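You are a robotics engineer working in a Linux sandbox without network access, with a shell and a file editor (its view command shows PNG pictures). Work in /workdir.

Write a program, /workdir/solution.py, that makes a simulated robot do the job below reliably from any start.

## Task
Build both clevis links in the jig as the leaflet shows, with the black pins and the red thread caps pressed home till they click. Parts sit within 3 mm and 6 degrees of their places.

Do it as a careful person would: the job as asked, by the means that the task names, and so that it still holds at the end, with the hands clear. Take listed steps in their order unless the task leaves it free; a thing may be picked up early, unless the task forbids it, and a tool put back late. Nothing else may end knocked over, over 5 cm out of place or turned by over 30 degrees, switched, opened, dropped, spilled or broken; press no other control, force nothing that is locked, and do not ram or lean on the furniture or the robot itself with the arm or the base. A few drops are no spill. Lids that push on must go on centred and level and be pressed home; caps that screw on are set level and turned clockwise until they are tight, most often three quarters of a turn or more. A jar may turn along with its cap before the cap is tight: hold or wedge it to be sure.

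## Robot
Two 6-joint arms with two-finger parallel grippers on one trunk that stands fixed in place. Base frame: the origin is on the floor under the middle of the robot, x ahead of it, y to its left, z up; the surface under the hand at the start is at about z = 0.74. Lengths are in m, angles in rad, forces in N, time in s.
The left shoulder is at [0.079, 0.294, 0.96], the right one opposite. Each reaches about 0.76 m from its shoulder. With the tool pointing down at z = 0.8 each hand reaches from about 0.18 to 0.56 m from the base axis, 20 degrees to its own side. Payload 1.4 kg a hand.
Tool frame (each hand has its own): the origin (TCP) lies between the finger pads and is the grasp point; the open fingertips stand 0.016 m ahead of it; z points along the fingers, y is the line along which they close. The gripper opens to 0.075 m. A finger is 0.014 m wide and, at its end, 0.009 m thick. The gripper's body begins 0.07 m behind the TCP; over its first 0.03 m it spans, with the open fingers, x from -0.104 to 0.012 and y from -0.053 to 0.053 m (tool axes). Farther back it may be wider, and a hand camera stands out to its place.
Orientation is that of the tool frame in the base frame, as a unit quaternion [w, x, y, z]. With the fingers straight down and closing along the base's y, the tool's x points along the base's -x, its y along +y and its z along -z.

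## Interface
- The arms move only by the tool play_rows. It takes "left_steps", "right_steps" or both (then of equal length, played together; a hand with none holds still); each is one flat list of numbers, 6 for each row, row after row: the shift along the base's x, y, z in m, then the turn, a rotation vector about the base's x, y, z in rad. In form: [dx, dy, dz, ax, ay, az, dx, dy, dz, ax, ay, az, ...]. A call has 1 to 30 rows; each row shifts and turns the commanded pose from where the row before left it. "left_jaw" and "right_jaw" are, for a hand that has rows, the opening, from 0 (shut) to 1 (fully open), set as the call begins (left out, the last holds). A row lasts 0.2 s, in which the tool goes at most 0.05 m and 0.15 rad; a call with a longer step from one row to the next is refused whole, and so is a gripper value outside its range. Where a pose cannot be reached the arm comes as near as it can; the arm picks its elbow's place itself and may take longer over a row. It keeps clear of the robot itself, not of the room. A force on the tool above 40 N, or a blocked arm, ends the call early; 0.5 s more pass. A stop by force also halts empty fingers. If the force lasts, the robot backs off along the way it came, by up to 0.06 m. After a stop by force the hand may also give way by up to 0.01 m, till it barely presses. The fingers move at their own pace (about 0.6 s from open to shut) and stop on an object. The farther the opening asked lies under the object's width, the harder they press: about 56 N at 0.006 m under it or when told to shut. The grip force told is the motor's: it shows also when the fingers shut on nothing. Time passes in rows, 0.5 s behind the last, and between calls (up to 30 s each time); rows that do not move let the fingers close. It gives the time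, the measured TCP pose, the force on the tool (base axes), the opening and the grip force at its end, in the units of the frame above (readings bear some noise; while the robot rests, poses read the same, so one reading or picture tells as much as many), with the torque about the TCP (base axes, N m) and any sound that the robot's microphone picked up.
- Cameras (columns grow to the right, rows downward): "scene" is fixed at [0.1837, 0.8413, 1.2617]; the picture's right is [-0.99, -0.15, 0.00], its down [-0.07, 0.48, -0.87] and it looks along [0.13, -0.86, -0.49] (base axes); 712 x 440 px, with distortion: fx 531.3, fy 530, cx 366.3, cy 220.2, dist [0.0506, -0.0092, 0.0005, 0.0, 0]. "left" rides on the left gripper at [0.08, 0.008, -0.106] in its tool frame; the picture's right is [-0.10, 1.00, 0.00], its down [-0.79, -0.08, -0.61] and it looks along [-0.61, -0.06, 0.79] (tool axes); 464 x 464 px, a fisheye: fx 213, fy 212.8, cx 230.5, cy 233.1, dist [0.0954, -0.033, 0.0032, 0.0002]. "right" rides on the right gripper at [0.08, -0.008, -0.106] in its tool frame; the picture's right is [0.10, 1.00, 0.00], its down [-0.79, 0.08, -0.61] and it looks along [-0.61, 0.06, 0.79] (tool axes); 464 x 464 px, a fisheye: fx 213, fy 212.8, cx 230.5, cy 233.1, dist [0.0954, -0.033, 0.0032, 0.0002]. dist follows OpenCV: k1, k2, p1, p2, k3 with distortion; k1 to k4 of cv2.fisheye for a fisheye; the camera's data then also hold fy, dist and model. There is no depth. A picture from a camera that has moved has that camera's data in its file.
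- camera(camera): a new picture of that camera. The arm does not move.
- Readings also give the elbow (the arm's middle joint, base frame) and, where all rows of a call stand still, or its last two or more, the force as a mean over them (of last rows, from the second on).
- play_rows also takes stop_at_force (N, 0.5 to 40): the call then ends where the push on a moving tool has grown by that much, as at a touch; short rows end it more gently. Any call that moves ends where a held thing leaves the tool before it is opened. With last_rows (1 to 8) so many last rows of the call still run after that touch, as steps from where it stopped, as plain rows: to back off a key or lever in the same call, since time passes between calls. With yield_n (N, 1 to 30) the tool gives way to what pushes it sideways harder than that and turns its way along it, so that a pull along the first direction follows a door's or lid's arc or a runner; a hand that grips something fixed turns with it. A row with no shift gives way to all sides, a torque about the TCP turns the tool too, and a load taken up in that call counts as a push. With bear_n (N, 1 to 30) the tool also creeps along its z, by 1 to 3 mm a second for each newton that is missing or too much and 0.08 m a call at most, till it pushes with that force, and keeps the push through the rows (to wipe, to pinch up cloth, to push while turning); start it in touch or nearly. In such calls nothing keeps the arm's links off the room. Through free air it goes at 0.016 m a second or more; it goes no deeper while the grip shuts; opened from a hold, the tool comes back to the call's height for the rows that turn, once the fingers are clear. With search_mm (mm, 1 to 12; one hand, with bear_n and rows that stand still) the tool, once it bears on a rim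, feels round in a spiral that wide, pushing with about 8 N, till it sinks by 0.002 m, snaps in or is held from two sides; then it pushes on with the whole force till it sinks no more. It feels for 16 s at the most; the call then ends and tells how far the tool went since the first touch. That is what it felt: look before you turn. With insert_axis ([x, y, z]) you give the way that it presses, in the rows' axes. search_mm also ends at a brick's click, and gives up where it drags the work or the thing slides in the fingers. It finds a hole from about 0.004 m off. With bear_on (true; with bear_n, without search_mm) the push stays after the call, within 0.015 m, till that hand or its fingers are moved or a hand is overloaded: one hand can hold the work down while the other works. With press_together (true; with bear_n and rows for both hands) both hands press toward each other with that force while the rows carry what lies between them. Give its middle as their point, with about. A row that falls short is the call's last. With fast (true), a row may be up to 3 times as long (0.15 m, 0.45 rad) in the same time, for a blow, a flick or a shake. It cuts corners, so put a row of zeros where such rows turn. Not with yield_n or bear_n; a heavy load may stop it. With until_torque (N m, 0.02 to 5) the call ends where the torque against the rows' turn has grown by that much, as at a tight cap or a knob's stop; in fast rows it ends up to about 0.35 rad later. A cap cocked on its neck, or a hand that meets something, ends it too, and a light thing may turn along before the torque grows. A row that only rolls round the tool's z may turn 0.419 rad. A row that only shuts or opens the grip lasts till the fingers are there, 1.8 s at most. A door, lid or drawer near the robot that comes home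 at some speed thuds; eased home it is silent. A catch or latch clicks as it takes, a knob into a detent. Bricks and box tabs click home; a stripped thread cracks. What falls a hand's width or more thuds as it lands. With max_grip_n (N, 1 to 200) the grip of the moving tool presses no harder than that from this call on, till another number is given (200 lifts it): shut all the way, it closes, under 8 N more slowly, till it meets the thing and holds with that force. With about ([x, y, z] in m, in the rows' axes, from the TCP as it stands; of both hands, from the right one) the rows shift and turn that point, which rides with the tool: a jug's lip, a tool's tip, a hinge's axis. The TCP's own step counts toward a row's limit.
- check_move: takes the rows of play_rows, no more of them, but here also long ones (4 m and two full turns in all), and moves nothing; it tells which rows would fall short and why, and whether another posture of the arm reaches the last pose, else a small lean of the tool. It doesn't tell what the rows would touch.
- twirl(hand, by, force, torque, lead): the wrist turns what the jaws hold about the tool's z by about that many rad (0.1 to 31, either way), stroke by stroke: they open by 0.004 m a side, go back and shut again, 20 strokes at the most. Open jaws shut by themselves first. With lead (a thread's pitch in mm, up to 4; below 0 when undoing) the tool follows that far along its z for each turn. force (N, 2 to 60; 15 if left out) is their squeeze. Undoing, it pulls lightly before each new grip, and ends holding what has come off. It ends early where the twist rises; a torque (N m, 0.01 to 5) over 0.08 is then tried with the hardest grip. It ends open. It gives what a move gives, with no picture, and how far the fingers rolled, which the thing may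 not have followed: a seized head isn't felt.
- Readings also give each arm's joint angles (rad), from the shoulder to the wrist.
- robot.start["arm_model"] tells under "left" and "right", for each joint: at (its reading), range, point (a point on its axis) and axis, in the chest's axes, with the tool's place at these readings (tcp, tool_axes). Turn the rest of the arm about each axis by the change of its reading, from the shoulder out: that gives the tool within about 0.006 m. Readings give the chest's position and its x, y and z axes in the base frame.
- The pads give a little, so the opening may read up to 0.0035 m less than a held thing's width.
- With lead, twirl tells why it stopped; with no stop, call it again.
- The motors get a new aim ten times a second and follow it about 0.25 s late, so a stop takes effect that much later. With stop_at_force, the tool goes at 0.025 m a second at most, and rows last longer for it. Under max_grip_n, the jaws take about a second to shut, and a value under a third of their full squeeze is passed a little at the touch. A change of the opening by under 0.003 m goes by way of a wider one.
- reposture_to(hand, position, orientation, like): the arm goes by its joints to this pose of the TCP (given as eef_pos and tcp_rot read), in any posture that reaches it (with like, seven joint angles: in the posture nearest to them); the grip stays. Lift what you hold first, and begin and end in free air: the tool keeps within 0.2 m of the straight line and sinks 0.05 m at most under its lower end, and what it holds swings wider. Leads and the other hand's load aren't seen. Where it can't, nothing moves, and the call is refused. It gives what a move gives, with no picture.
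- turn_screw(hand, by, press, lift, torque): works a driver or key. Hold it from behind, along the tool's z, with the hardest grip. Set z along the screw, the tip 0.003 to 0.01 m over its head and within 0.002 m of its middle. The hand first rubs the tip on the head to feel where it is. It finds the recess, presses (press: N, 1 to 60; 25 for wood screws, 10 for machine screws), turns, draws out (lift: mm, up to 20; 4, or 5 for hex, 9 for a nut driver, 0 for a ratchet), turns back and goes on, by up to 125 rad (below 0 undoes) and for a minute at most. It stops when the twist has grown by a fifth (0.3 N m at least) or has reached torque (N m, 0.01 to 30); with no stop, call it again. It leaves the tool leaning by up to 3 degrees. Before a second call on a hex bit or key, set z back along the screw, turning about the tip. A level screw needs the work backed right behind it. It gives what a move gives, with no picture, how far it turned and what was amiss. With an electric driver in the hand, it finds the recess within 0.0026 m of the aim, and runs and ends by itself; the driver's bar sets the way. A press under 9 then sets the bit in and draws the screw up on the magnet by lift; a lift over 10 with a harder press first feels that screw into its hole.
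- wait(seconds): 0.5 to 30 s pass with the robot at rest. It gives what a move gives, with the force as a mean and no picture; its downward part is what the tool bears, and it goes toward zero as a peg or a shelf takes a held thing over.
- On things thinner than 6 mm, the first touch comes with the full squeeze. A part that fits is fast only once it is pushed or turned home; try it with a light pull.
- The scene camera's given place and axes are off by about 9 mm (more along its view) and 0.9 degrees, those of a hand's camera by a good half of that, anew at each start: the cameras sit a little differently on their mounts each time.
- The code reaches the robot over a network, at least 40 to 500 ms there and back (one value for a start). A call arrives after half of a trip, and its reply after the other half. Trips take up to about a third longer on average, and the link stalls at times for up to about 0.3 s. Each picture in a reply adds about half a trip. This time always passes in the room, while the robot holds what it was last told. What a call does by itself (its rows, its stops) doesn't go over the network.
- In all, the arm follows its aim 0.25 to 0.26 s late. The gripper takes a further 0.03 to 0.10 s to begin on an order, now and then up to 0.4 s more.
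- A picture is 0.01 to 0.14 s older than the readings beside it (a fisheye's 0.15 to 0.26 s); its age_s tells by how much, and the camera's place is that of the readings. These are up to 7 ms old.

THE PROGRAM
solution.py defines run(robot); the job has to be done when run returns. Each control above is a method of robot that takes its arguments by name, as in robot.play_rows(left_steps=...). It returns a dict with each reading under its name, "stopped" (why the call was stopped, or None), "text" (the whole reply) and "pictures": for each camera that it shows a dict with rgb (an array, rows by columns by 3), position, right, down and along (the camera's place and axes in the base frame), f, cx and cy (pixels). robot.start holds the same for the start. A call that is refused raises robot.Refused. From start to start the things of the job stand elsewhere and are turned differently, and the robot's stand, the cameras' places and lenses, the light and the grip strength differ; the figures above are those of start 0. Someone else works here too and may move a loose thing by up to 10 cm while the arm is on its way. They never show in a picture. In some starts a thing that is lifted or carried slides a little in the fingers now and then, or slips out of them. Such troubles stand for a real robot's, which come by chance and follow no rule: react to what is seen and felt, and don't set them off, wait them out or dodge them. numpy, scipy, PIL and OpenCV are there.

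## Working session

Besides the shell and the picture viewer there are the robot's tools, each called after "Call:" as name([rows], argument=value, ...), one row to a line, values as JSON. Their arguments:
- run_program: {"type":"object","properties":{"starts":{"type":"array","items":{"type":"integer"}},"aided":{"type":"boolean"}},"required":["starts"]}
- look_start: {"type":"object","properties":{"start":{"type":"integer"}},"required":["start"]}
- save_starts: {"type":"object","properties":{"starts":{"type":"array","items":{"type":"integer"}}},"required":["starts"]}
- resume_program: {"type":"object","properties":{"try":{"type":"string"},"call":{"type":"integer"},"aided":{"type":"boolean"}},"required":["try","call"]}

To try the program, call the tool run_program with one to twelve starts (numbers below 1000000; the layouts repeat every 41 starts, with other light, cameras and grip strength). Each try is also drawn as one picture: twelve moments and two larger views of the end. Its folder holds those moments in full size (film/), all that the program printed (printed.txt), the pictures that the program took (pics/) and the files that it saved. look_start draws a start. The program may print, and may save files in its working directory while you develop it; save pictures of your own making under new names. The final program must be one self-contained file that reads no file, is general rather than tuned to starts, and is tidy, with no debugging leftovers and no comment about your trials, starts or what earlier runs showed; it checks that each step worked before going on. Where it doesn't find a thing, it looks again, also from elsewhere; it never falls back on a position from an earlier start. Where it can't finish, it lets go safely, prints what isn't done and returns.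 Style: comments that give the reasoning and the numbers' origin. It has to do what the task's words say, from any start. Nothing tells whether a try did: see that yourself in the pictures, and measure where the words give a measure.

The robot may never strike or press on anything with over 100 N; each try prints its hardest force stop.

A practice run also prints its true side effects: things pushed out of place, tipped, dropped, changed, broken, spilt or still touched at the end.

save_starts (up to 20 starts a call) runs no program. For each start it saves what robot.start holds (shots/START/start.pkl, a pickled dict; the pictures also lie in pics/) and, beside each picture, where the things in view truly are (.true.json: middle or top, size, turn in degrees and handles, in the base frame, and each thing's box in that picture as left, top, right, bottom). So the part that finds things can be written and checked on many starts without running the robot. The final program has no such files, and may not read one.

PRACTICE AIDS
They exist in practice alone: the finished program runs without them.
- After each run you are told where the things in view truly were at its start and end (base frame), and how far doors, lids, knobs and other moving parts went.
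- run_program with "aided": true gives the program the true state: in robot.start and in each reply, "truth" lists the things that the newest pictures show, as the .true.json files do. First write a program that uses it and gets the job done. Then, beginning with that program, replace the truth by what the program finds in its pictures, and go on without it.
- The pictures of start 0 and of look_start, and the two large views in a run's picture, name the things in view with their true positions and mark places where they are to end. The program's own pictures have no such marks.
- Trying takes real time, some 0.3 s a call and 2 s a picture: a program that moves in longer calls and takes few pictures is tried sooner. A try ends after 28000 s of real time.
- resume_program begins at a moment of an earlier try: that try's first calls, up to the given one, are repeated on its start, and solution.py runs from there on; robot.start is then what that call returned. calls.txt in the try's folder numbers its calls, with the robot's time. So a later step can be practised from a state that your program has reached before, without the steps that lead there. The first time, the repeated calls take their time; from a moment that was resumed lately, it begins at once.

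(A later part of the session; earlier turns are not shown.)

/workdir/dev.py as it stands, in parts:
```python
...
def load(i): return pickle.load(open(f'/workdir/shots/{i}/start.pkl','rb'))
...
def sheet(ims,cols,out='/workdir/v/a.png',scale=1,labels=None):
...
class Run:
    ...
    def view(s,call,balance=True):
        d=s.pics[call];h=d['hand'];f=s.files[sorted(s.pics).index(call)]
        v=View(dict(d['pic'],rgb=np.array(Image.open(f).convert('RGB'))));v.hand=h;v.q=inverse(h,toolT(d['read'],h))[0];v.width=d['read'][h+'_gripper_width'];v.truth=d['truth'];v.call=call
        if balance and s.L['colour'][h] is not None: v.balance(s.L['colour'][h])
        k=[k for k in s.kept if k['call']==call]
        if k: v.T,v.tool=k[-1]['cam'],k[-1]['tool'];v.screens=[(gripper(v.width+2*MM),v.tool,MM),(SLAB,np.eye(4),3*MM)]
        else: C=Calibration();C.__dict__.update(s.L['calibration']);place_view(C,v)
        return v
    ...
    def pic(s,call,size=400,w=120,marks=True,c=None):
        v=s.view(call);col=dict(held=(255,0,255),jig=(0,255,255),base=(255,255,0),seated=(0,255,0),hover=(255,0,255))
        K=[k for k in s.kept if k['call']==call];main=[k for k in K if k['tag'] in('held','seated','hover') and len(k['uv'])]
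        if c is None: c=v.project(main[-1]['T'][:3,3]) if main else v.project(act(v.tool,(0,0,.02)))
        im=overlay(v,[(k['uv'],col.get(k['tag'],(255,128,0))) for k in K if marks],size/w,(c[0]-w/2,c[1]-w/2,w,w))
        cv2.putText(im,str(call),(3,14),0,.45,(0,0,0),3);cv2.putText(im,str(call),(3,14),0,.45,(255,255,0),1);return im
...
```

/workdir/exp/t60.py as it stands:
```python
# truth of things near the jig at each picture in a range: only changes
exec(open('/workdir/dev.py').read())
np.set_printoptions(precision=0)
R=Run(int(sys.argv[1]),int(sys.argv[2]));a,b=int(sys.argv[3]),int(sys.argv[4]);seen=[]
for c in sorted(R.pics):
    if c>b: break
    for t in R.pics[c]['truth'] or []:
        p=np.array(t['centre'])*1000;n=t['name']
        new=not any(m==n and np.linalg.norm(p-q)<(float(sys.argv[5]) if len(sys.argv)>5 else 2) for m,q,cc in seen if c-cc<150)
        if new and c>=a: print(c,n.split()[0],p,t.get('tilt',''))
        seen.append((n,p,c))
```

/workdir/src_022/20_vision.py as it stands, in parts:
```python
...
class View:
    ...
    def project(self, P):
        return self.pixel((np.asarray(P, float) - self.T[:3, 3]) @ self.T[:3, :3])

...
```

View /workdir/v/a.png

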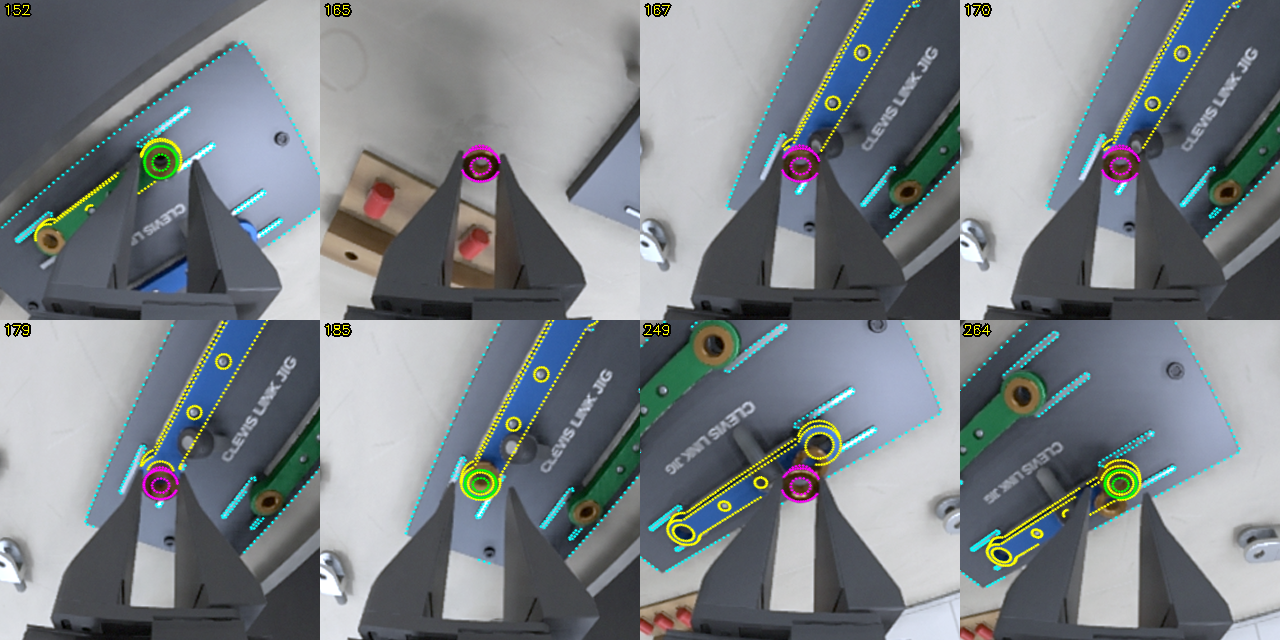

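```bash
cd /workdir && export OMP_NUM_THREADS=1 && head -3 runs/022_start66/log.txt | cut -c1-200; grep -E "found|spot pin" runs/022_start66/log.txt | head -20 | cut -c1-170; python3 - <<'E'
exec(open('/workdir/dev.py').read())
R=Run(22,66)
print([c for c in sorted(R.pics) if c<140])
im=np.array(Image.open(R.dir+'/pics/000_scene.png').convert('RGB')) if os.path.exists(R.dir+'/pics/000_scene.png') else load(25)['pictures']['scene']['rgb']
ims=[cv2.resize(im[100:420,200:520],(320,320))]
for c in (4,8,20,32,35,45,57):
    c=min(R.pics,key=lambda k:abs(k-c));v=R.view(c);ims.append(R.pic(c,320,260,marks=False,c=v.project(np.array([.29,.06,.76]))))
sheet(ims,4)
E
```

```text
  30   38 spot blue [396. 62. 745.] c0.76 m0.83 s0.78 False
  30   38 spot green [402. 376. 745.] c0.85 m0.89 s0.84 False
  30   38 spot bush [ 514. -302. 748.] c0.97 m0.97 s0.83 False
  30   38 spot pin [ 220. -102. 775.] c0.75 m0.97 s0.69 False
  30   38 spot pin [ 368. -366. 775.] c0.73 m1.00 s0.86 False
  30   38 spot pin [ 514. -168. 775.] c0.66 m0.97 s0.79 False
  30   38 spot pin [398. 98. 775.] c0.54 m0.84 s0.42 False
  30   38 spot pin [176. 296. 775.] c0.51 m0.44 s0.36 False
  30   38 found ['blue', 'green', 'bush', 'bush', 'bush', 'bush', 'fork', 'fork', 'fork', 'fork', 'pin', 'pin', 'pin', 'cap', 'cap', 'cap', 'cap']
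  32   64 spot pin [390.07 87.54 775. ] c0.55 m0.95 s0.65 False
  32   64 spot pin [376.07 85.54 750. ] c0.35 m0.61 s0.41 False
 127  202 spot pin [ 157.19 -243.22 775. ] c0.41 m0.39 s0.31 False
 213  330 spot pin [335.23 241.41 775. ] c0.63 m0.56 s0.47 False
 213  330 spot pin [251.23 241.41 775. ] c0.57 m0.60 s0.50 False
 213  330 spot pin [323.23 131.41 775. ] c0.38 m0.31 s0.26 False
 213  330 spot pin [343.23 135.41 750. ] c0.38 m0.30 s0.25 False
 213  330 spot pin [267.23 257.41 750. ] c0.30 m0.57 s0.38 False
 215  335 spot pin [334.75 -40.83 775. ] c0.38 m0.48 s0.30 False
 215  335 spot pin [352.75 -2.83 750. ] c0.37 m0.19 s0.21 False
 217  340 spot pin [ 334.27 -143.08 775. ] c0.34 m0.71 s0.54 False
 217  340 spot pin [ 214.27 -115.08 775. ] c0.33 m0.91 s0.67 False
 217  340 spot pin [ 354.27 -139.08 750. ] c0.35 m0.77 s0.57 False
 217  340 spot pin [ 356.27 -177.08 750. ] c0.33 m0.68 s0.50 False
[3, 5, 7, 9, 11, 13, 15, 18, 20, 22, 24, 26, 28, 30, 32, 35, 43, 45, 47, 49, 51, 57, 60, 63, 69, 71, 73, 75, 77, 79, 85, 88, 91, 101, 103, 106, 114, 117, 119, 125, 127, 130, 136, 138]
```

View /workdir/v/a.png

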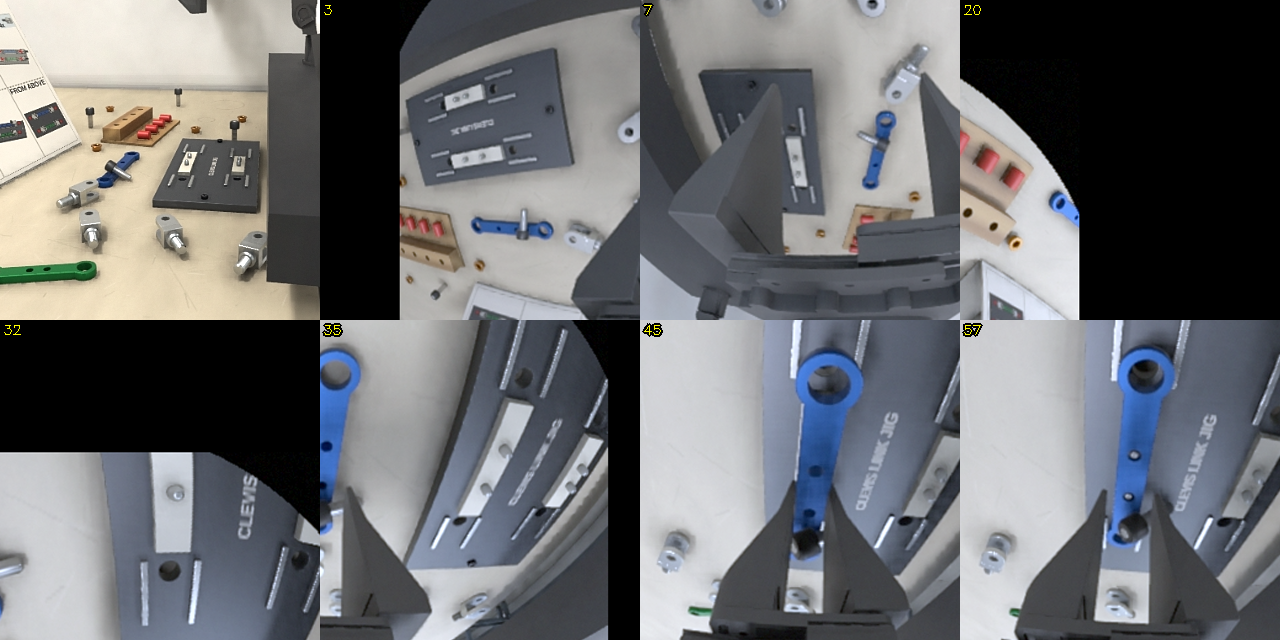

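```bash
cd /workdir && cat src/55_find.py
```

```text
# ---------------------------------------------------------------- finding the loose parts

def resting(height, tilt=0, axis=1):
    return pose((0, 0, height * MM), rot(axis, tilt * DEG))


# The ways a part can rest on the table, the usual one first.
RESTS = {"blue": [resting(4.5)], "green": [resting(4.5)], "fork": [resting(11.9), resting(12.3, 90, 0)],
         "bush": [resting(5.5), resting(5.5, 180), resting(8.5, 73)],
         "pin": [resting(21.5), resting(7.6, 82), resting(21.5, 180)],
         "cap": [resting(8.2, 90), resting(11), resting(11, 180)]}
# What stands out by its colour, seen from above: its height, and stretches of x with their half-widths (mm).
PATCHES = {"blue": (5, [(-62, 62, 9)]), "green": (5, [(-50, 50, 9)]), "fork": (14, [(-20, 0, 12), (10, 33, 6)]),
           "bush": (8, [(0, 0, 9.5)]), "pin": (35, [(0, 0, 9)]), "cap": (12, [(0, 0, 9.5)]),
           "rack": (12, [(0, 52, 22)])}
PATCH_MIDDLE = {"pin": (0, 0, 14.5 * MM), "fork": (20 * MM, 0, 0)}      # elsewhere it is the origin
CELL = 0.002
TABLE_AREA = ((0.168, 0.80), (-0.50, 0.50))
TABLE_AXES = np.arange(0.17, 0.95, 0.005), np.arange(-0.7, 0.7, 0.005)


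def around(point, reach):
    """A window of the table; a part that was moved may lie a little under the slab."""
    return [(max(value - reach, low - 0.05), min(value + reach, high + 0.05))
            for value, (low, high) in zip(point, TABLE_AREA)]


def likeness(view, kind, jig=None):
    """How much each pixel looks like a kind of thing (-1 to 1). Ratios of colours ignore shadows.
    With the jig's pose, forks and pins are told from its plate too."""
    red, green, blue = np.moveaxis(np.log(np.maximum(cv2.GaussianBlur(view.rgb, (0, 0), 0.7), 0) + 15), -1, 0)
    warm, leafy, light = red - blue, green - (red + blue) / 2, (red + green + blue) / 3 - np.float32(np.log(195))
    tests = {"blue": [(-warm - 0.5) / 0.15], "green": [(leafy - 0.2) / 0.1], "cap": [(red - green - 0.5) / 0.15],
             "bush": [(warm - 0.25) / 0.12, (0.55 - red + green) / 0.1], "rack": [(warm - 0.2) / 0.1],
             "pin": [(-light - 0.7) / 0.2, (0.4 - np.abs(warm + 0.1)) / 0.1, (0.2 - leafy) / 0.1],
             "fork": [(-warm - 0.1) / 0.09, (warm + 0.5) / 0.1, (light + 1.0) / 0.2],
             "table": [np.clip((warm + 0.08) / 0.2, -0.6, 0.6)]}[kind]
    if jig is not None:
        # The jig's plate is about as blue as a fork and as dark as a pin; there they show by being lighter and darker.
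        plate = silhouette(view, JIG, jig)
        inner = cv2.erode(plate, np.ones((7, 7), np.uint8)) > 0
        if inner.any():
            ground = np.uint8(np.clip(80 * np.where(inner, light, np.median(light[inner])) + 210, 0, 255))
            lighter = light - (cv2.medianBlur(ground, 51) - 210.0) / 80
            contrast = (lighter - 0.25) / 0.1 if kind == "fork" else (-lighter - 0.25) / 0.1
            rim = cv2.dilate(plate, np.ones((7, 7), np.uint8)) > 0
            tests[0] = np.where(inner, contrast, np.where(rim, np.minimum(tests[0], contrast), tests[0]))
            tests[0][cv2.dilate(silhouette(view, FITTINGS, jig), np.ones((3, 3), np.uint8)) > 0] = 0
    return np.clip(np.min(tests, 0), -1, 1).astype(np.float32)


def patch_kernel(kind, yaw):
    """Averages the colour score over a part's patch, less its mean in a band round it."""
    reach = 60 if kind == "rack" else 46 if kind in ("blue", "green", "fork") else 13
    axis = np.arange(-reach, reach + 1) * CELL / MM
    x, y, _ = np.moveaxis(grid(axis, axis, 0) @ rot(2, yaw), -1, 0)
    y = np.maximum(np.abs(y) - 63, 0) if kind == "rack" else y
    beyond = np.min([np.hypot(x - np.clip(x, a, b), y) - half for a, b, half in PATCHES[kind][1]], 0)
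    inner, outer = beyond < 0, (beyond > 6) & (beyond < 13)
    return (inner / inner.sum() - outer / outer.sum()) / 2


def patches(kind, views, masks, window, jig=None, height=None):
    """Scores and poses (at the patch's height) of the spots that have a kind's colour and size, best first."""
    points = grid(*(np.arange(a, b, CELL) for a, b in window), TABLE + (height or PATCHES[kind][0]) * MM)
    seen = top_view(views, (likeness(view, kind, jig) for view in views), masks, points)
    yaws = {"fork": np.arange(0, 360, 12), "blue": np.arange(0, 180, 6), "green": np.arange(0, 180, 6),
            "rack": np.arange(0, 180, 5)}.get(kind, np.zeros(1)) * DEG
    scores = np.array([cv2.filter2D(seen, -1, patch_kernel(kind, yaw), borderType=cv2.BORDER_CONSTANT) for yaw in yaws])
    best = scores.max(0)
    peaks = np.argwhere((best > 0.3) & (best == cv2.dilate(best, np.ones((11, 11), np.uint8))))
    found = [(best[i, j], pose(points[i, j], rot(2, yaws[scores[:, i, j].argmax()]))) for i, j in peaks]
    return sorted(found, key=lambda entry: -entry[0])[:12]


def is_upright(kind, T):
    """Whether a round part stands on one of its ends, so that its turn does not show."""
    return kind in ("bush", "pin", "cap") and abs(T[2, 2]) > 0.9


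def on_table(kind, T, shift, turn, lift=0.1):
    """The covariance of a part that rests on something level. A lying pin may lean on a ledge,
    and so may a fork that has fallen onto something."""
    leans = kind == "pin" and not is_upright(kind, T) or kind == "fork" and T[2, 3] > TABLE + 17 * MM
    tilt = 6 if leans else 0.7
    return spread((shift, shift, lift + 2 * leans), (tilt, tilt, 0 if is_upright(kind, T) else turn), T[:3, :3].T,
                  PATCH_MIDDLE.get(kind, (0, 0, 0)))


def clear_views(views, masks, point, count):
    """The nearest views that show a point and what is round it."""
    rings = point + lathe([(0.012, 0), (0.028, 0)], n=8)
    ranked = []
    for view, mask in zip(views, masks):
        shown = sample(mask, view.project(rings)[None])[0]
        if shown[:8].mean() > 0.6:
            ranked.append((np.linalg.norm(view.T[:3, 3] - point) / shown.mean() ** 2, view))
    return [view for _, view in sorted(ranked, key=lambda entry: entry[0])[:count]]


def fit_all(views, shape, T, cov, screens=(), trials=600):
    """One pose from several pictures; each picture's own place is good to about a millimetre."""
    fits = []
    for view in views:
        fits.append(fit(view, shape, T, cov, screens, trials))
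        if fits[-1].match < 0.45:
            break
        T, cov, trials = fits[-1].T, fits[-1].cov + spread((1.5, 1.5, 0), 0.3, T[:3, :3].T), 400
    return Fit(T, cov, np.mean([f.match for f in fits]), fits[0].length, np.mean([f.support for f in fits]))


def convincing(kind, found, colour):
    """colour, match and support each run from 0 to 1; the limits lie between the sums of parts and of clutter."""
    return colour + found.match + found.support > {"pin": 1.9, "fork": 1.6, "cap": 1.9}.get(kind, 1.7)


def identify(kind, views, spot, floors, screens):
    """Try the ways in which a part could rest so that its patch lies at the spot; return the best fit."""
    best, merit = Fit(spot, None), 0
    mark = PATCH_MIDDLE.get(kind, (0, 0, 0))
    shift, trials = (6, 4000) if kind == "fork" else (4, 500)
    for rest in RESTS[kind]:
        even = is_upright(kind, rest) or kind in NESTS
        for floor, yaw in product(floors, [0] if even else [0, 180] if kind == "fork" else range(0, 360, 30)):
            T = pose((0, 0, floor), spot[:3, :3] @ rot(2, yaw * DEG)) @ rest
            # The patch was placed at a guessed height; it truly lies somewhere along that line of sight.
            T[:2, 3] += views[0].on_level(views[0].project(spot[:3, 3]), act(T, mark)[2])[:2] - act(T, mark)[:2]
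            found = fit_all(views, SHAPES[kind], T, on_table(kind, T, shift, 10), screens, trials)
            # An unusual way of lying has to fit clearly better.
            worth = found.match + found.support - (0 if rest is RESTS[kind][0] else 0.15)
            if worth > merit:
                best, merit = found, worth
        if merit > (1.1 if kind == "fork" else 1.5):
            break
    return best


def find_walls(table):
    """A map of heights for the leaflet at the back and a wall at the side, from the map of how much the
    table's colour shows; both are bluer than it."""
    cell, (xs, ys) = 0.005, TABLE_AXES
    points = grid(xs, ys, TABLE)
    x, y, _ = np.moveaxis(grid(*(MAP_CORNER[i] + np.arange(MAP_SIZE[i]) * MM for i in (0, 1)), 0), -1, 0)
    heights = np.zeros(MAP_SIZE, np.float32)
    for side in (1, -1):
        across = table[(xs > 0.3) & (xs < 0.6)].mean(0)[::side]
        drop = np.convolve(across, np.repeat([-1 / 6, 1 / 6], 6), "same") * (ys > 0.42) * (ys < 0.66)
        if drop.max() > 0.25:
            heights[side * y > ys[drop.argmax()] - 0.01] = 2
    # The leaflet is 0.42 m wide and leans back by some 25 degrees; 22 are allowed for.
    best, local = (0, 0, None), grid(np.arange(-36, 37) * cell, np.arange(-50, 51) * cell, 0)
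    for yaw in np.arange(-40, 41, 2) * DEG:
        depth, along, _ = np.moveaxis(local @ rot(2, yaw), -1, 0)
        board = (np.abs(along) < 0.21) & (depth > 0) & (depth < 0.06)
        round_it = (np.abs(along) < 0.24) & (np.abs(depth) < 0.06) & ~board
        score = cv2.filter2D(table, -1, round_it / round_it.sum() - board / board.sum()) * (xs > 0.45)[:, None]
        i = np.unravel_index(score.argmax(), score.shape)
        best = max(best, (score[i], yaw, points[i]), key=lambda entry: entry[0])
    score, yaw, foot = best
    if score > 0.1:
        depth, along, _ = np.moveaxis((np.dstack([x, y, 0 * x]) - foot) @ rot(2, yaw), -1, 0)
        board = (np.abs(along) < 0.225) & (depth > -0.01)
        heights[board] = np.maximum(heights[board], TABLE + np.minimum(2.5 * (depth[board] + 0.01), 0.25))
    return heights


class Part:
    def __init__(self, kind, T):
        self.kind, self.T, self.shape = kind, T, SHAPES[kind]
        self.seen_in = None                 # the picture that last showed it
        self.way_out = np.zeros(3)          # if it is stuck halfway in its seat, the shift that frees it
        self.failures = 0
        self.sure = 0.0                     # how much speaks for a cap's being this way round

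    def turn_round(self):
        self.T, self.sure = self.T @ pose(R=rot(0, np.pi)), abs(self.sure)

    def middle(self):
        return act(self.T, PATCH_MIDDLE.get(self.kind, (0, 0, 0)))

    def core(self):
        """Points along the part's middle, about a centimetre apart."""
        ends = {"blue": (-60, 60), "green": (-48, 48), "fork": (0, 50), "pin": (-16, 14.5)}.get(self.kind, (0, 0))
        axis = UP if self.kind == "pin" else (1, 0, 0)
        return act(self.T, np.outer(np.linspace(*ends, round((ends[1] - ends[0]) / 10) + 1) * MM, axis))

    def covers(self, points, margin):
        return np.linalg.norm(self.core()[:, None, :2] - np.reshape(points, (-1, 3))[:, :2], axis=-1).min() < margin


class World:
    """What is known of the things on the table. Poses of seated parts are kept in the jig's frame."""

    def __init__(self, calibration, views):
        self.calibration, self.loose, self.seated, self.rack = calibration, [], {}, None
        self.hints = {kind: [] for kind in SHAPES}      # (weight, point): where a missing part may be
        self.find_rack(views, [plain_sight(view, self.fixed()) for view in views], TABLE_AREA)
        table = top_view(views, (likeness(view, "table") for view in views),
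                         (plain_sight(view, self.fixed()) for view in views), grid(*TABLE_AXES, TABLE))
        # A median over 55 mm wipes the loose parts out of this map.
        self.table = cv2.medianBlur(np.uint8(128 + 127 * table), 11) / 127 - 1
        self.walls = find_walls(self.table)

    def find_rack(self, views, masks, window):
        for _, spot in patches("rack", views, masks, window)[:2]:
            near = clear_views(views, masks, spot[:3, 3], 3)
            turns = [raised(spot, TABLE - spot[2, 3]) @ turn for turn in (np.eye(4), pose((0.052, 0, 0), rot(2, np.pi)))]
            fits = [fit_all(near, RACK, T, spread((6, 6, 0.4), (0.3, 0.3, 3))) for T in turns if near]
            found = max(fits, key=lambda found: found.support, default=None)
            if found and found.match > 0.7 and found.length > 200:
                self.rack = found.T
                return

    def track_rack(self, view, mask, window):
        """The rack is loose too, and may have been moved."""
        if self.rack is None or np.linalg.norm(self.rack[:2, 3] - np.mean(window, 1)) > 0.17:
            return
        found = fit(view, RACK, self.rack, spread((4, 4, 0.4), (0.3, 0.3, 1.5)))
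        say("rack m%.2f l%d" % (found.match, found.length), fmt(step_between(self.rack, found.T)))  #dbg
        if found.match > 0.65 and found.length > 150:
            self.rack = found.T
        else:
            self.find_rack([view], [mask], around(self.rack[:3, 3], 0.25))

    def fixed(self):
        jig = self.calibration.jig()
        return ([(JIG, jig)] + [(part.shape, jig @ part.T) for part in self.seated.values()]
                + [(RACK, self.rack)] * (self.rack is not None))

    def parts(self, kind):
        return [part for part in self.loose if part.kind == kind]

    def beside(self, parts, margin):
        """The loose parts of other kinds that come within the margin of these."""
        return [other for other in self.loose
                if any(other.kind != part.kind and other.covers(part.core(), margin) for part in parts)]

    def things(self, without=None):
        return self.fixed() + [(part.shape, part.T) for part in self.loose if part is not without]

    def room(self, without=None):
        return Room(self.things(without), self.walls)

    def notice(self, views, window=TABLE_AREA, dropped=None):
        """Bring the list of loose parts up to date with what these pictures show of a window of the table.
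        Forks and pins hardly stand out from the jig, so only a kind that was dropped is looked for on it."""
        jig = self.calibration.jig()
        hiding = [(part.shape, jig @ part.T) for part in self.seated.values()]
        plain = [plain_sight(view, hiding) for view in views]
        if len(views) == 1:
            self.track_rack(views[0], plain[0], window)
        off_jig, off_rack = ([plain_sight(view, things) for view in views]
                             for things in (hiding + self.fixed()[:1], self.fixed()[1:]))
        screens = [(shape, T, 0) for shape, T in self.fixed()[1:]]
        for part in list(self.loose):
            self.track(part, views, plain, window, screens)
        for kind in SHAPES:
            dull = kind in ("fork", "pin")
            masks = off_rack if kind == "bush" else off_jig if dull and kind != dropped else plain
            spots = [spot for height in ((None, 10) if kind == "pin" else (None,))
                     for spot in patches(kind, views, masks, window, jig if dull and kind == dropped else None, height)]
            # What topples or drops may come to lie on the jig, the rack or a bar.
            bars = [(part.shape, part.T) for part in self.loose if part.kind in NESTS and kind not in NESTS]
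            floors = Room(self.fixed() + bars, self.walls).tight if spots else None
            for score, spot in spots:
                fresh = [part for part in self.loose if part.seen_in in views]
                near = clear_views(views, masks, spot[:3, 3], 2)
                wanted = (1 if kind in NESTS else 4) - sum(part.kind == kind for part in fresh + list(self.seated.values()))
                if not wanted or not near or self.walls[tuple(cells(spot[:3, 3]))] > 0 or self.explained(spot, near[0], fresh):
                    continue
                under = np.unique(floors[tuple(cells(spot[:3, 3] + lathe([(0, 0), (0.012, 0)], n=8)).T)].round(3))
                found = identify(kind, near, spot, under[:2], screens)
                on_jig = dull and (np.abs((inv(jig) @ spot)[:2, 3]) < PLATE[:2] * MM).all()
                say("spot", kind, spot[:3, 3] / MM, "c%.2f m%.2f s%.2f" % (score, found.match, found.support), on_jig)  #dbg
                if convincing(kind, found, 0.45 if on_jig else score):
                    self.add(Part(kind, found.T), near[0])
                elif len(views) > 1:
                    self.hints[kind].append((score + found.match, spot[:3, 3]))
        for cap in self.parts("cap"):
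            if cap.seen_in in views:
                self.orient(cap)

    def in_cradle(self, cap):
        return self.rack is not None and any(
            np.linalg.norm((self.rack @ cradle - cap.T)[:3, 3]) < 0.009 for cradle in CRADLES)

    def orient(self, cap):
        """A cap's outline is much the same either way round. In the rack its opening faces the block. Elsewhere
        the end that shows is the open one if its middle is darker than its rim by more than a fifth."""
        view = cap.seen_in
        toward = unit(view.T[:3, 3] - cap.T[:3, 3]) @ cap.T[:3, 2]
        if self.in_cradle(cap):
            cap.sure = -9 * cap.T[:3, 2] @ self.rack[:3, 0]
        elif abs(toward) > 0.35:
            rings = [view.project(act(cap.T, lathe([(r, np.sign(toward) * 10.85)], n=12) * MM)) for r in (3, 7)]
            middle, rim = np.median(sample(view.rgb, rings)[..., 0], axis=1) + 10
            cap.sure -= np.sign(toward) * np.clip((np.log(rim / middle) - 0.23) / 0.1, -1, 1)
        say("orient", cap.T[:3, 3], cap.sure, toward, self.in_cradle(cap))  #dbg
        if cap.sure < 0:
            cap.turn_round()

    @staticmethod
    def explained(spot, view, parts):
        """Whether a patch belongs to one of these parts."""
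        return any(part.shape.hides((inv(part.T) @ view.T)[:3, 3], act(inv(part.T), spot[None, :3, 3]), 3 * MM)[0]
                   for part in parts)

    def track(self, part, views, masks, window, screens):
        middle = part.middle()
        near = clear_views(views, masks, middle, 2)
        if not near or not all(a < value < b for value, (a, b) in zip(middle, window)):
            return
        others = [(other.shape, other.T, 0) for other in self.loose if other is not part and other.covers(middle, 0.08)]
        found = fit_all(near, part.shape, part.T, on_table(part.kind, part.T, 4, 5), screens + others)
        points = np.array([middle]) + lathe([(0.006, 0)], n=8) if part.kind in ("pin", "bush", "cap") else part.core()
        colour = np.mean(sample(likeness(near[0], part.kind), near[0].project(points)[None]))
        if convincing(part.kind, found, 0.5 + 0.35 * colour):
            part.T, part.seen_in = found.T, near[0]
        elif colour < -0.8 and not any(shape.hides((inv(T) @ near[0].T)[:3, 3], act(inv(T), middle[None]))[0]
                                       for shape, T, _ in screens + others):
            self.loose.remove(part)

    def add(self, part, view):
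        """A part that shows where another was thought to lie takes its place, unless that one is seated."""
        same = [other for other in self.loose if other.covers(part.core(), 0.012) and other.kind == part.kind]
        in_jig = act(inv(self.calibration.jig()), part.middle())
        if not (any(other.seen_in is view for other in same)
                or any(other.covers(in_jig, 0.013) and other.kind == part.kind for other in self.seated.values())):
            part.seen_in, part.failures = view, max([other.failures for other in same], default=0)
            part.way_out = same[0].way_out if same else part.way_out
            self.loose = [other for other in self.loose if other not in same] + [part]
```

```bash
cd /workdir && cat src/50_scene.py; sed -n '/^class Fit/,$p' src/20_vision.py
```

```text
# ---------------------------------------------------------------- the first look round

# Tool poses for the left hand (x, y, z, yaw, tilt) and its opening; the right hand mirrors them.
# Together they show the whole table within reach, and the jig with the wrist in many postures.
SURVEY = [(0.29, 0.32, 0.92, 0, -15, 0.02), (0.46, 0.31, 0.92, 0, 15, 0.075), (0.36, 0.24, 0.90, -85, 0, 0.075),
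          (0.36, 0.10, 0.87, -100, 0, 0.02), (0.46, 0.12, 0.92, -20, 20, 0.075), (0.34, 0.04, 0.87, 30, -5, 0.02),
          (0.31, 0.14, 0.90, -10, -15, 0.02)]
PARKING = (0.29, 0.33, 1.08, 5, 25)


def own_side(hand, x, y, z, yaw, tilt):
    side = -MIRROR[hand]
    return pose((x, side * y, z), tool_axes(side * yaw * DEG, tilt * DEG))


def find_seat(hand, views):
    """The camera's true place on the hand, from the fingers' outlines at several openings."""
    mount = camera_mount(hand)
    # The given place is off by some 5 mm, more along the view, and by half a degree.
    T, cov = inv(mount), spread((5, 5, 9), 0.6, mount[:3, :3], mount[:3, 3])
    for view in views:
        view.T, view.screens = np.eye(4), []
        found = fit(view, finger_outlines(view.width), T, cov, trials=3000)
        if found.match > 0.7:
            T, cov = found.T, found.cov + spread(0.1, 0.05)
    return inv(T), spread(0.3, 0.6, about=T[:3, 3])


def plain_sight(view, things=()):
    """A mask of the pixels that show neither the robot nor one of these things, given as (shape, pose)."""
    hidden = silhouette(view, gripper(view.width), view.tool)
    hidden[np.flatnonzero(hidden[:, 231])[0] + 10:] = 1
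    coarse = np.dstack(np.indices(hidden.shape)[::-1])[2::4, 2::4]
    behind = SLAB.hides(view.T[:3, 3], view.T[:3, 3] + view.ray(coarse.reshape(-1, 2)), 3 * MM)
    hidden |= cv2.resize(np.uint8(behind).reshape(coarse.shape[:2]), hidden.shape[::-1])
    hidden = cv2.dilate(hidden, np.ones((5, 5), np.uint8))
    for shape, T in things:
        hidden |= silhouette(view, shape, T)
    frame = view.inside(np.dstack(np.indices(hidden.shape)[::-1]), 10)
    return np.uint8(frame & (cv2.dilate(hidden, np.ones((5, 5), np.uint8)) == 0))


def top_view(views, images, masks, points):
    """The mean of the images at these points of the room, near cameras counting most; 0 where none sees."""
    total, weights = 0, 1e-3
    for view, image, mask in zip(views, images, masks):
        uv, ray = view.project(points), points - view.T[:3, 3]
        weight = sample(mask, uv, cv2.INTER_NEAREST) * (0.1 / (ray * ray).sum(-1)) ** 4
        total, weights = total + weight * sample(image, uv), weights + weight
    return (total / weights).astype(np.float32)


def rough_jig(views):
    """The jig's pose but for a half turn: where a dark oblong of its size lies on the bright table."""
    cell = 0.004
    xs, ys = np.arange(0.14, 0.70, cell), np.arange(-0.42, 0.46, cell)
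    points = grid(xs, ys, TABLE + PLATE[2] * MM)
    dark = top_view(views, [np.clip(4 - view.rgb.mean(-1) / 30, -1, 1) for view in views],
                    [plain_sight(view) for view in views], points)
    best = (-1, None)
    local = grid(np.arange(-42, 43) * cell, np.arange(-42, 43) * cell, 0)
    for yaw in np.arange(-90, 90, 3) * DEG:
        beyond = (np.abs(local @ rot(2, yaw))[..., :2] - PLATE[:2] * MM).max(-1)
        inner, outer = (-0.02 < beyond) & (beyond < 0), (0 < beyond) & (beyond < 0.016)
        score = cv2.filter2D(dark, -1, inner / inner.sum() - outer / outer.sum(), borderType=cv2.BORDER_CONSTANT)
        i = np.unravel_index(score.argmax(), score.shape)
        best = max(best, (score[i], pose(points[i], rot(2, yaw))), key=lambda entry: entry[0])
    return best[1]


def table_colour(views):
    """The colour of the bare table, which fills most of these pictures' upper halves."""
    pixels = np.vstack([view.rgb[40:200:4, 110:350:4].reshape(-1, 3) for view in views])
    grey = pixels.mean(1)
    return np.median(pixels[(grey > np.percentile(grey, 60)) & (grey <= np.percentile(grey, 90))], axis=0)


def place_view(calibration, view):
    view.T = calibration.camera(view.hand, view.q)
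    view.tool, view.jig = calibration.tool(view.hand, view.q), None
    view.screens = [(gripper(view.width + 2 * MM), view.tool, MM), (SLAB, np.eye(4), 3 * MM)]


def sight_jig(calibration, view, screens=(), learn=True):
    """Fit the jig in a picture; if it shows well, the calibration may learn from it.
    view.jig is then the jig's pose as this picture has it, else None."""
    T, J, scatter = calibration.expect(view.hand, view.q)
    place_view(calibration, view)
    cov = J @ calibration.cov @ J.T + 3 * scatter
    found = fit(view, JIG, calibration.jig(), cov, screens,
                trials=4000 if np.trace(cov[:3, :3]) > 1e-4 else 500)
    if found.match > 0.65 and found.length > (350 if np.trace(cov[:3, :3]) > 1e-4 else 150):
        seen = inv(view.T) @ found.T
        if learn:
            calibration.update(view.hand, view.q, seen, found.cov)
            place_view(calibration, view)
        view.jig = view.T @ seen
    return found


def sight_slab(calibration, views):
    """The jig alone leaves it open by a centimetre where it stands from the robot; the slab's edge settles that."""
    sightings = []
    for view in views:
        place_view(calibration, view)
        view.screens = view.screens[:1]
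        found = fit(view, SLAB_RIM, np.eye(4), spread((8, 0, 0.5), (0, 0, 0.8), about=view.T[:3, 3]))
        if found.match > 0.7 and found.length > 100:
            points = act(inv(view.T) @ found.T, Outline(view, SLAB_RIM, found.T).P)
            sightings += [(found.match, view, points[i * len(points) // 5]) for i in (1, 4)]
    for _, view, ray in sorted(sightings, key=lambda entry: -entry[0]):
        calibration.graze(view.hand, view.q, ray)


def calibrate(calibration, views):
    for hand in HANDS:
        calibration.set_seat(hand, *find_seat(hand, [view for view in views if view.hand == hand]))
    for view in views:
        place_view(calibration, view)
    T = rough_jig(views)
    # The nearest pictures tell which way round the jig lies: its two nests differ in length.
    views = sorted(views, key=lambda view: np.linalg.norm(view.T[:3, 3] - T[:3, 3]))
    turns = [T, T @ pose(R=rot(2, np.pi))]
    votes = [sum(fit(view, JIG, turn, spread(8, 2), trials=4000).match for view in views[:3]) for turn in turns]
    T = turns[np.argmax(votes)]
    calibration.set_jig(T)
    sightings = {hand: 0 for hand in HANDS}
    for view in views:
        sight_jig(calibration, view)
        sightings[view.hand] += view.jig is not None
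    sight_slab(calibration, views)
    for view in views:
        place_view(calibration, view)
    return min(sightings.values()) >= 3
class Fit:
    """A pose with its covariance; match is the share of the visible outline that was found."""

    def __init__(self, T, cov, match=0.0, length=0.0, support=0.0):
        self.T, self.cov, self.match, self.length, self.support = T, cov, match, length, support


def root(cov):
    values, vectors = np.linalg.eigh(cov)
    return vectors * np.sqrt(np.maximum(values, 0))


def search(view, shape, T, cov, screens=(), trials=1500):
    """The pose within the covariance whose outline lies best on the picture's edges."""
    outline = Outline(view, shape, T, screens)
    if len(outline.P) < 8:
        return T
    B, rng = root(cov), np.random.default_rng(0)
    x = np.vstack([np.zeros(6), rng.normal(size=(trials, 6)) * 1.3])
    # Later rounds scatter round the best trials, by about a pixel along each of the pose's ways.
    _, pixels, ways = np.linalg.svd((outline.flow @ B).reshape(-1, 6) / np.sqrt(len(outline.P)),
                                    full_matrices=False)
    for width in (1.5, 0.8, 0.4, None):
        score = outline.support(x @ B.T) - 0.004 * (x * x).sum(1)
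        best = x[np.argsort(-score)[:12]]
        if width:
            noise = rng.normal(size=(12 * 25, 6)) * np.minimum(width / (pixels + 1e-9), 0.5 * width)
            x = np.vstack([best, np.repeat(best, 25, 0) + noise @ ways])
    return T @ twist(B @ best[0])


def fit(view, shape, T, cov, screens=(), trials=1500):
    """Refine the expected pose T (with covariance cov) of a shape by the edges in one picture.

    screens lists (shape, pose, margin) of what may stand in the way, besides the robot itself."""
    screens, B = [*view.screens, *screens], root(cov)
    at = search(view, shape, T, cov, screens, trials)
    x = np.r_[np.linalg.lstsq(B, untwist(inv(T) @ at), rcond=1e-6)[0], 0, 0]
    for reach in (3.0, 2.0, 2.0):
        outline = Outline(view, shape, T @ twist(B @ x[:6]), screens)
        if outline.length.sum() < 15:
            return Fit(T, cov)
        offset, height = outline.offsets(reach)
        # Two more unknowns keep the shape's size from being taken for its distance: blur moves all edges
        # toward their dark or bright side by some 0.2 px, and the model's size is good to about 0.25 mm.
        flow = np.einsum("ni,nij->nj", outline.normal, outline.flow)
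        growth = (flow[:, :3] * outline.P).sum(1) / np.linalg.norm(shape.marks[:, :3], axis=1).max()
        J = np.c_[flow @ B, 0.2 * np.sign(height), 0.25 * MM * growth]
        offset = offset + J[:, :6] @ x[:6]
        # Edge points are good to about 0.3 px, and their errors hang together over some 8 px.
        trust = outline.length / 8 / 0.3 ** 2 * height ** 2 / (height ** 2 + 25)
        for _ in range(4):
            weight = trust / (1 + ((offset - J @ x) / (0.25 * reach)) ** 2)
            H = np.eye(8) + J.T @ (J * weight[:, None])
            x = np.linalg.solve(H, J.T @ (weight * offset))
    found = (np.abs(offset - J @ x) < 0.8) & (np.abs(height) > 2.5)
    return Fit(T @ twist(B @ x[:6]), B @ np.linalg.inv(H)[:6, :6] @ B.T,
               outline.length @ found / outline.length.sum(), outline.length.sum(),
               outline.support(np.zeros((1, 6)))[0])


def silhouette(view, shape, T):
    """A mask of the pixels that a shape covers."""
    mask = np.zeros(view.rgb.shape[:2], np.uint8)
    for corners in shape.corners:
        # The lens bends long edges, so points between the corners are drawn too.
        points = np.vstack([corners, ((corners[:, None] + corners) / 2).reshape(-1, 3)]) if len(corners) < 20 else corners
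        hull = cv2.convexHull(np.round(view.project(act(T, points)) * 8).astype(np.int32))
        cv2.fillConvexPoly(mask, hull, 1, shift=3)
    return mask
```

```bash
cd /workdir && export OMP_NUM_THREADS=1 && W=190 ./lg 22 59 280 304 " (held|jig|base|carry|spot|hover|lookout|rack|orient) " | cut -c1-130; W=190 ./lg 22 59 456 480 " (held|jig|base|carry|spot|rack|orient) " | cut -c1-130;  W=190 ./lg 22 59 701 796 " (held|jig|base|carry|spot|rack|orient|line_up|advance|press|GAUGE) " | cut -c1-150; python3 exp/t60.py 22 59 30 796 4 | grep -E "black|red"
```

```text
 280  513 SEATED m0.85 s0.65 l409 [-1.83 0.51 -0.07 -0.84 0.34 0.28] [1.5 1.5 0.92 0.68]
 280  513 HOME ('fork', 'green', -1)
 280  513 MOVE ('fork', 'green', 1) left cost 1.7 w70 [0.21 0.34 0.75] 18/0/-26 direct
 282  518 first [-1.35 0.04 0.28 -0.5 -1.11 0.16] True
 288  531 settle [-0.24 -0.3 0.16] 4.21
 289  532 width 69.20 69.80 [ 0.35 -0. -0.01 -0. 0.22 -0. ]
 291  534 SLID? [-1.73 -0.96 1.87 0.03 1.34 0.94] m0.58>0.64 s0.66>0.65
 295  541 line_up [ 0.61 -2.42 -1.45] [-0.39 -3.51 0.8 ]
 297  545 line_up [ 1.05 -1.24 0.29] [-0.46 -2.68 0.27]
 299  548 line_up [-0.32 -1.72 2.42] [ 0.24 5.16 -1.04]
 301  552 line_up [ 0.83 0.28 -1.48] [-0.06 -4.89 1.4 ]
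 302  554 advance [43 0 0] [42.25 -3.15 4.47] []
 302  554 TROUBLE the fork does not get down between its rails
 456  850 HOME ('pin', 'green', -1)
 456  850 MOVE ('pin', 'green', 1) left cost 0.0 w17 [ 0.3 -0.05 0.76] 40/0/0 direct
 456  850 lookout 45/0/-10 parallax 45 steep 17
 458  856 first [0. 0. 0. 0. 0. 0.] False
 458  856 REPLAN
 460  861 search pin [ 0.3 -0.05 0.78] left ['pin', 'pin', 'cap', 'cap', 'pin', 'cap', 'cap']
 462  875 search pin [ 0.3 -0.05 0.78] left ['pin', 'pin', 'cap', 'cap', 'pin', 'cap', 'cap']
 464  889 search pin [ 0.3 -0.05 0.78] left ['pin', 'pin', 'cap', 'cap', 'cap', 'cap', 'pin']
 464  889 MOVE ('pin', 'green', 1) right cost 0.4 w17 [ 0.56 -0.11 0.76] 130/0/-10 direct
 465  907 lookout 130/0/-10 parallax 42 steep 31
 467  912 first [-2.44 0.93 -0. -0.09 0.3 0. ] True
 470  917 hover [ 0.25 0.05 -0.66 -0.08 0.21 -0. ] m0.95 s0.80 l146
 470  917 hover [ 0.03 1.46 -0.05 -0.1 -0.38 0. ] m0.99 s0.80 l115
 472  922 settle [1.51 1.33 3.67] 32.47
 473  926 settle [ 0.33 -0.27 2.41] 32.47
 474  928 settle [-1.6 0.37 -3.76] 32.47
 475  931 settle [-0.75 -0.86 2.02] 32.47
 476  933 width 16.10 17.40 [ 0.52 0. -1.95 -0. -0.12 0. ]
 701 1648 search pin [0.62 0.38 0.74] left ['cap', 'cap', 'cap', 'pin', 'cap']
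 701 1648 MOVE ('cap', 'green', 1) left cost 1.9 w16 [ 0.41 -0.14 0.76] -9/-20/11 direct
 701 1648 lookout -60/0/40 parallax 46 steep 41
 703 1655 first [ 2.36 -1.26 -0. 0.13 0.06 1.25] True
 706 1661 hover [-0.14 -0.74 -0.82 -0.06 0.08 0.12] m0.96 s0.74 l100
 706 1661 hover [-3.05 -3.9 -5.53 -0.02 0.19 0.01] m1.00 s0.74 l80
 709 1668 settle [-0.6 0.06 -5.22] 0.03
 711 1672 settle [-0.6 0.06 -5.31] 0.03
 713 1677 settle [-0.31 0.36 -5.1 ] 0.03
 715 1681 settle [-1.5 1.86 -5.06] 0.03
 715 1681 TROUBLE the fingers do not get down to the cap
 721 1693 search cap [ 0.42 -0.14 0.76] right ['cap', 'cap', 'pin', 'cap', 'cap']
 721 1693 MOVE ('cap', 'green', 1) left cost 2.7 w16 [ 0.42 -0.11 0.76] -7/-10/11 direct
 722 1701 lookout -30/0/30 parallax 37 steep 34
 724 1705 first [ 1.88 1.74 -0.01 -0.03 -0.26 -0.45] True
 727 1709 hover [ 0.13 -0.81 -1.12 -0.02 -0.2 0. ] m0.99 s0.77 l78
 727 1709 hover [-0.24 -0.93 -2.25 -0.02 -0.19 0.13] m1.00 s0.73 l84
 730 1716 settle [-2.3 2.52 -0.67] 1.76
 732 1720 settle [ 0.43 0.71 -2.39] 1.76
 733 1722 width 15.10 16.50 [ 0.12 0. 2.24 -0. 0.26 0. ]
 752 1753 TEXT ['heard: snap']
 755 1757 HOME ('cap', 'green', 1)
 755 1757 MOVE ('cap', 'blue', 1) left cost 2.9 w16 [ 0.41 -0.19 0.76] -9/0/34 direct
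 755 1757 lookout -9/0/34 parallax 43 steep 37
 757 1762 first [ 0.37 0.46 -0. 0.05 0.14 0.3 ] True
 760 1767 hover [ 0.26 -0.39 -0.56 0.05 0.14 -0.01] m1.00 s0.74 l99
 760 1767 hover [ 0.47 0.62 -0.37 0.06 0.07 0.61] m1.00 s0.74 l77
 763 1773 settle [ 1.92 -1.09 2.02] 0.44
 765 1778 settle [0.15 0.83 1.09] 0.44
 766 1779 width 17.20 16.50 [-0.63 0. -0.89 -0. -0.12 0. ]
 769 1785 settle [-0.42 0.09 -0.73] 0.44
 770 1786 width 14.80 16.50 [ 2.16 0. 2.44 -0. -0.03 0. ]
 789 1818 TEXT ['heard: snap']
 792 1822 HOME ('cap', 'blue', 1)
 792 1822 NO MOVE cap [('cap', 'green', -1)] [array([[-0.01, -0.15, -0.99, 0.4 ], [ 0. , -0.99, 0.15, -0.22], [-1. , 0. , 0.01, 0.76]]), array([[-0.01
 796 1833 UNDONE [('pin', 'blue', -1), ('cap', 'blue', -1), ('cap', 'green', -1)]
398 black [282. -49. 748.] 82
434 black [518.  85. 780.] 2
436 black [253.  34. 807.] 1
439 black [255.  37. 797.] 1
442 black [259.  52. 802.] 0
444 black [254.  54. 801.] 0
458 black [255.  52. 768.] 0
520 black [ 645. -153.  781.] 1
523 black [334. 175. 801.] 1
529 black [335. 159. 798.] 1
531 black [333. 160. 802.] 1
546 black [334. 160. 768.] 0
552 black [255. 148. 768.] 0
735 red [ 419. -104.  771.] 88
737 red [254. 224. 766.] 89
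740 red [256. 222. 760.] 89
743 red [257. 220. 764.] 90
757 red [255. 198. 764.] 90
772 red [ 411. -184.  774.] 91
774 red [335. 236. 767.] 92
777 red [336. 234. 760.] 92
795 red [336. 210. 764.] 90
```

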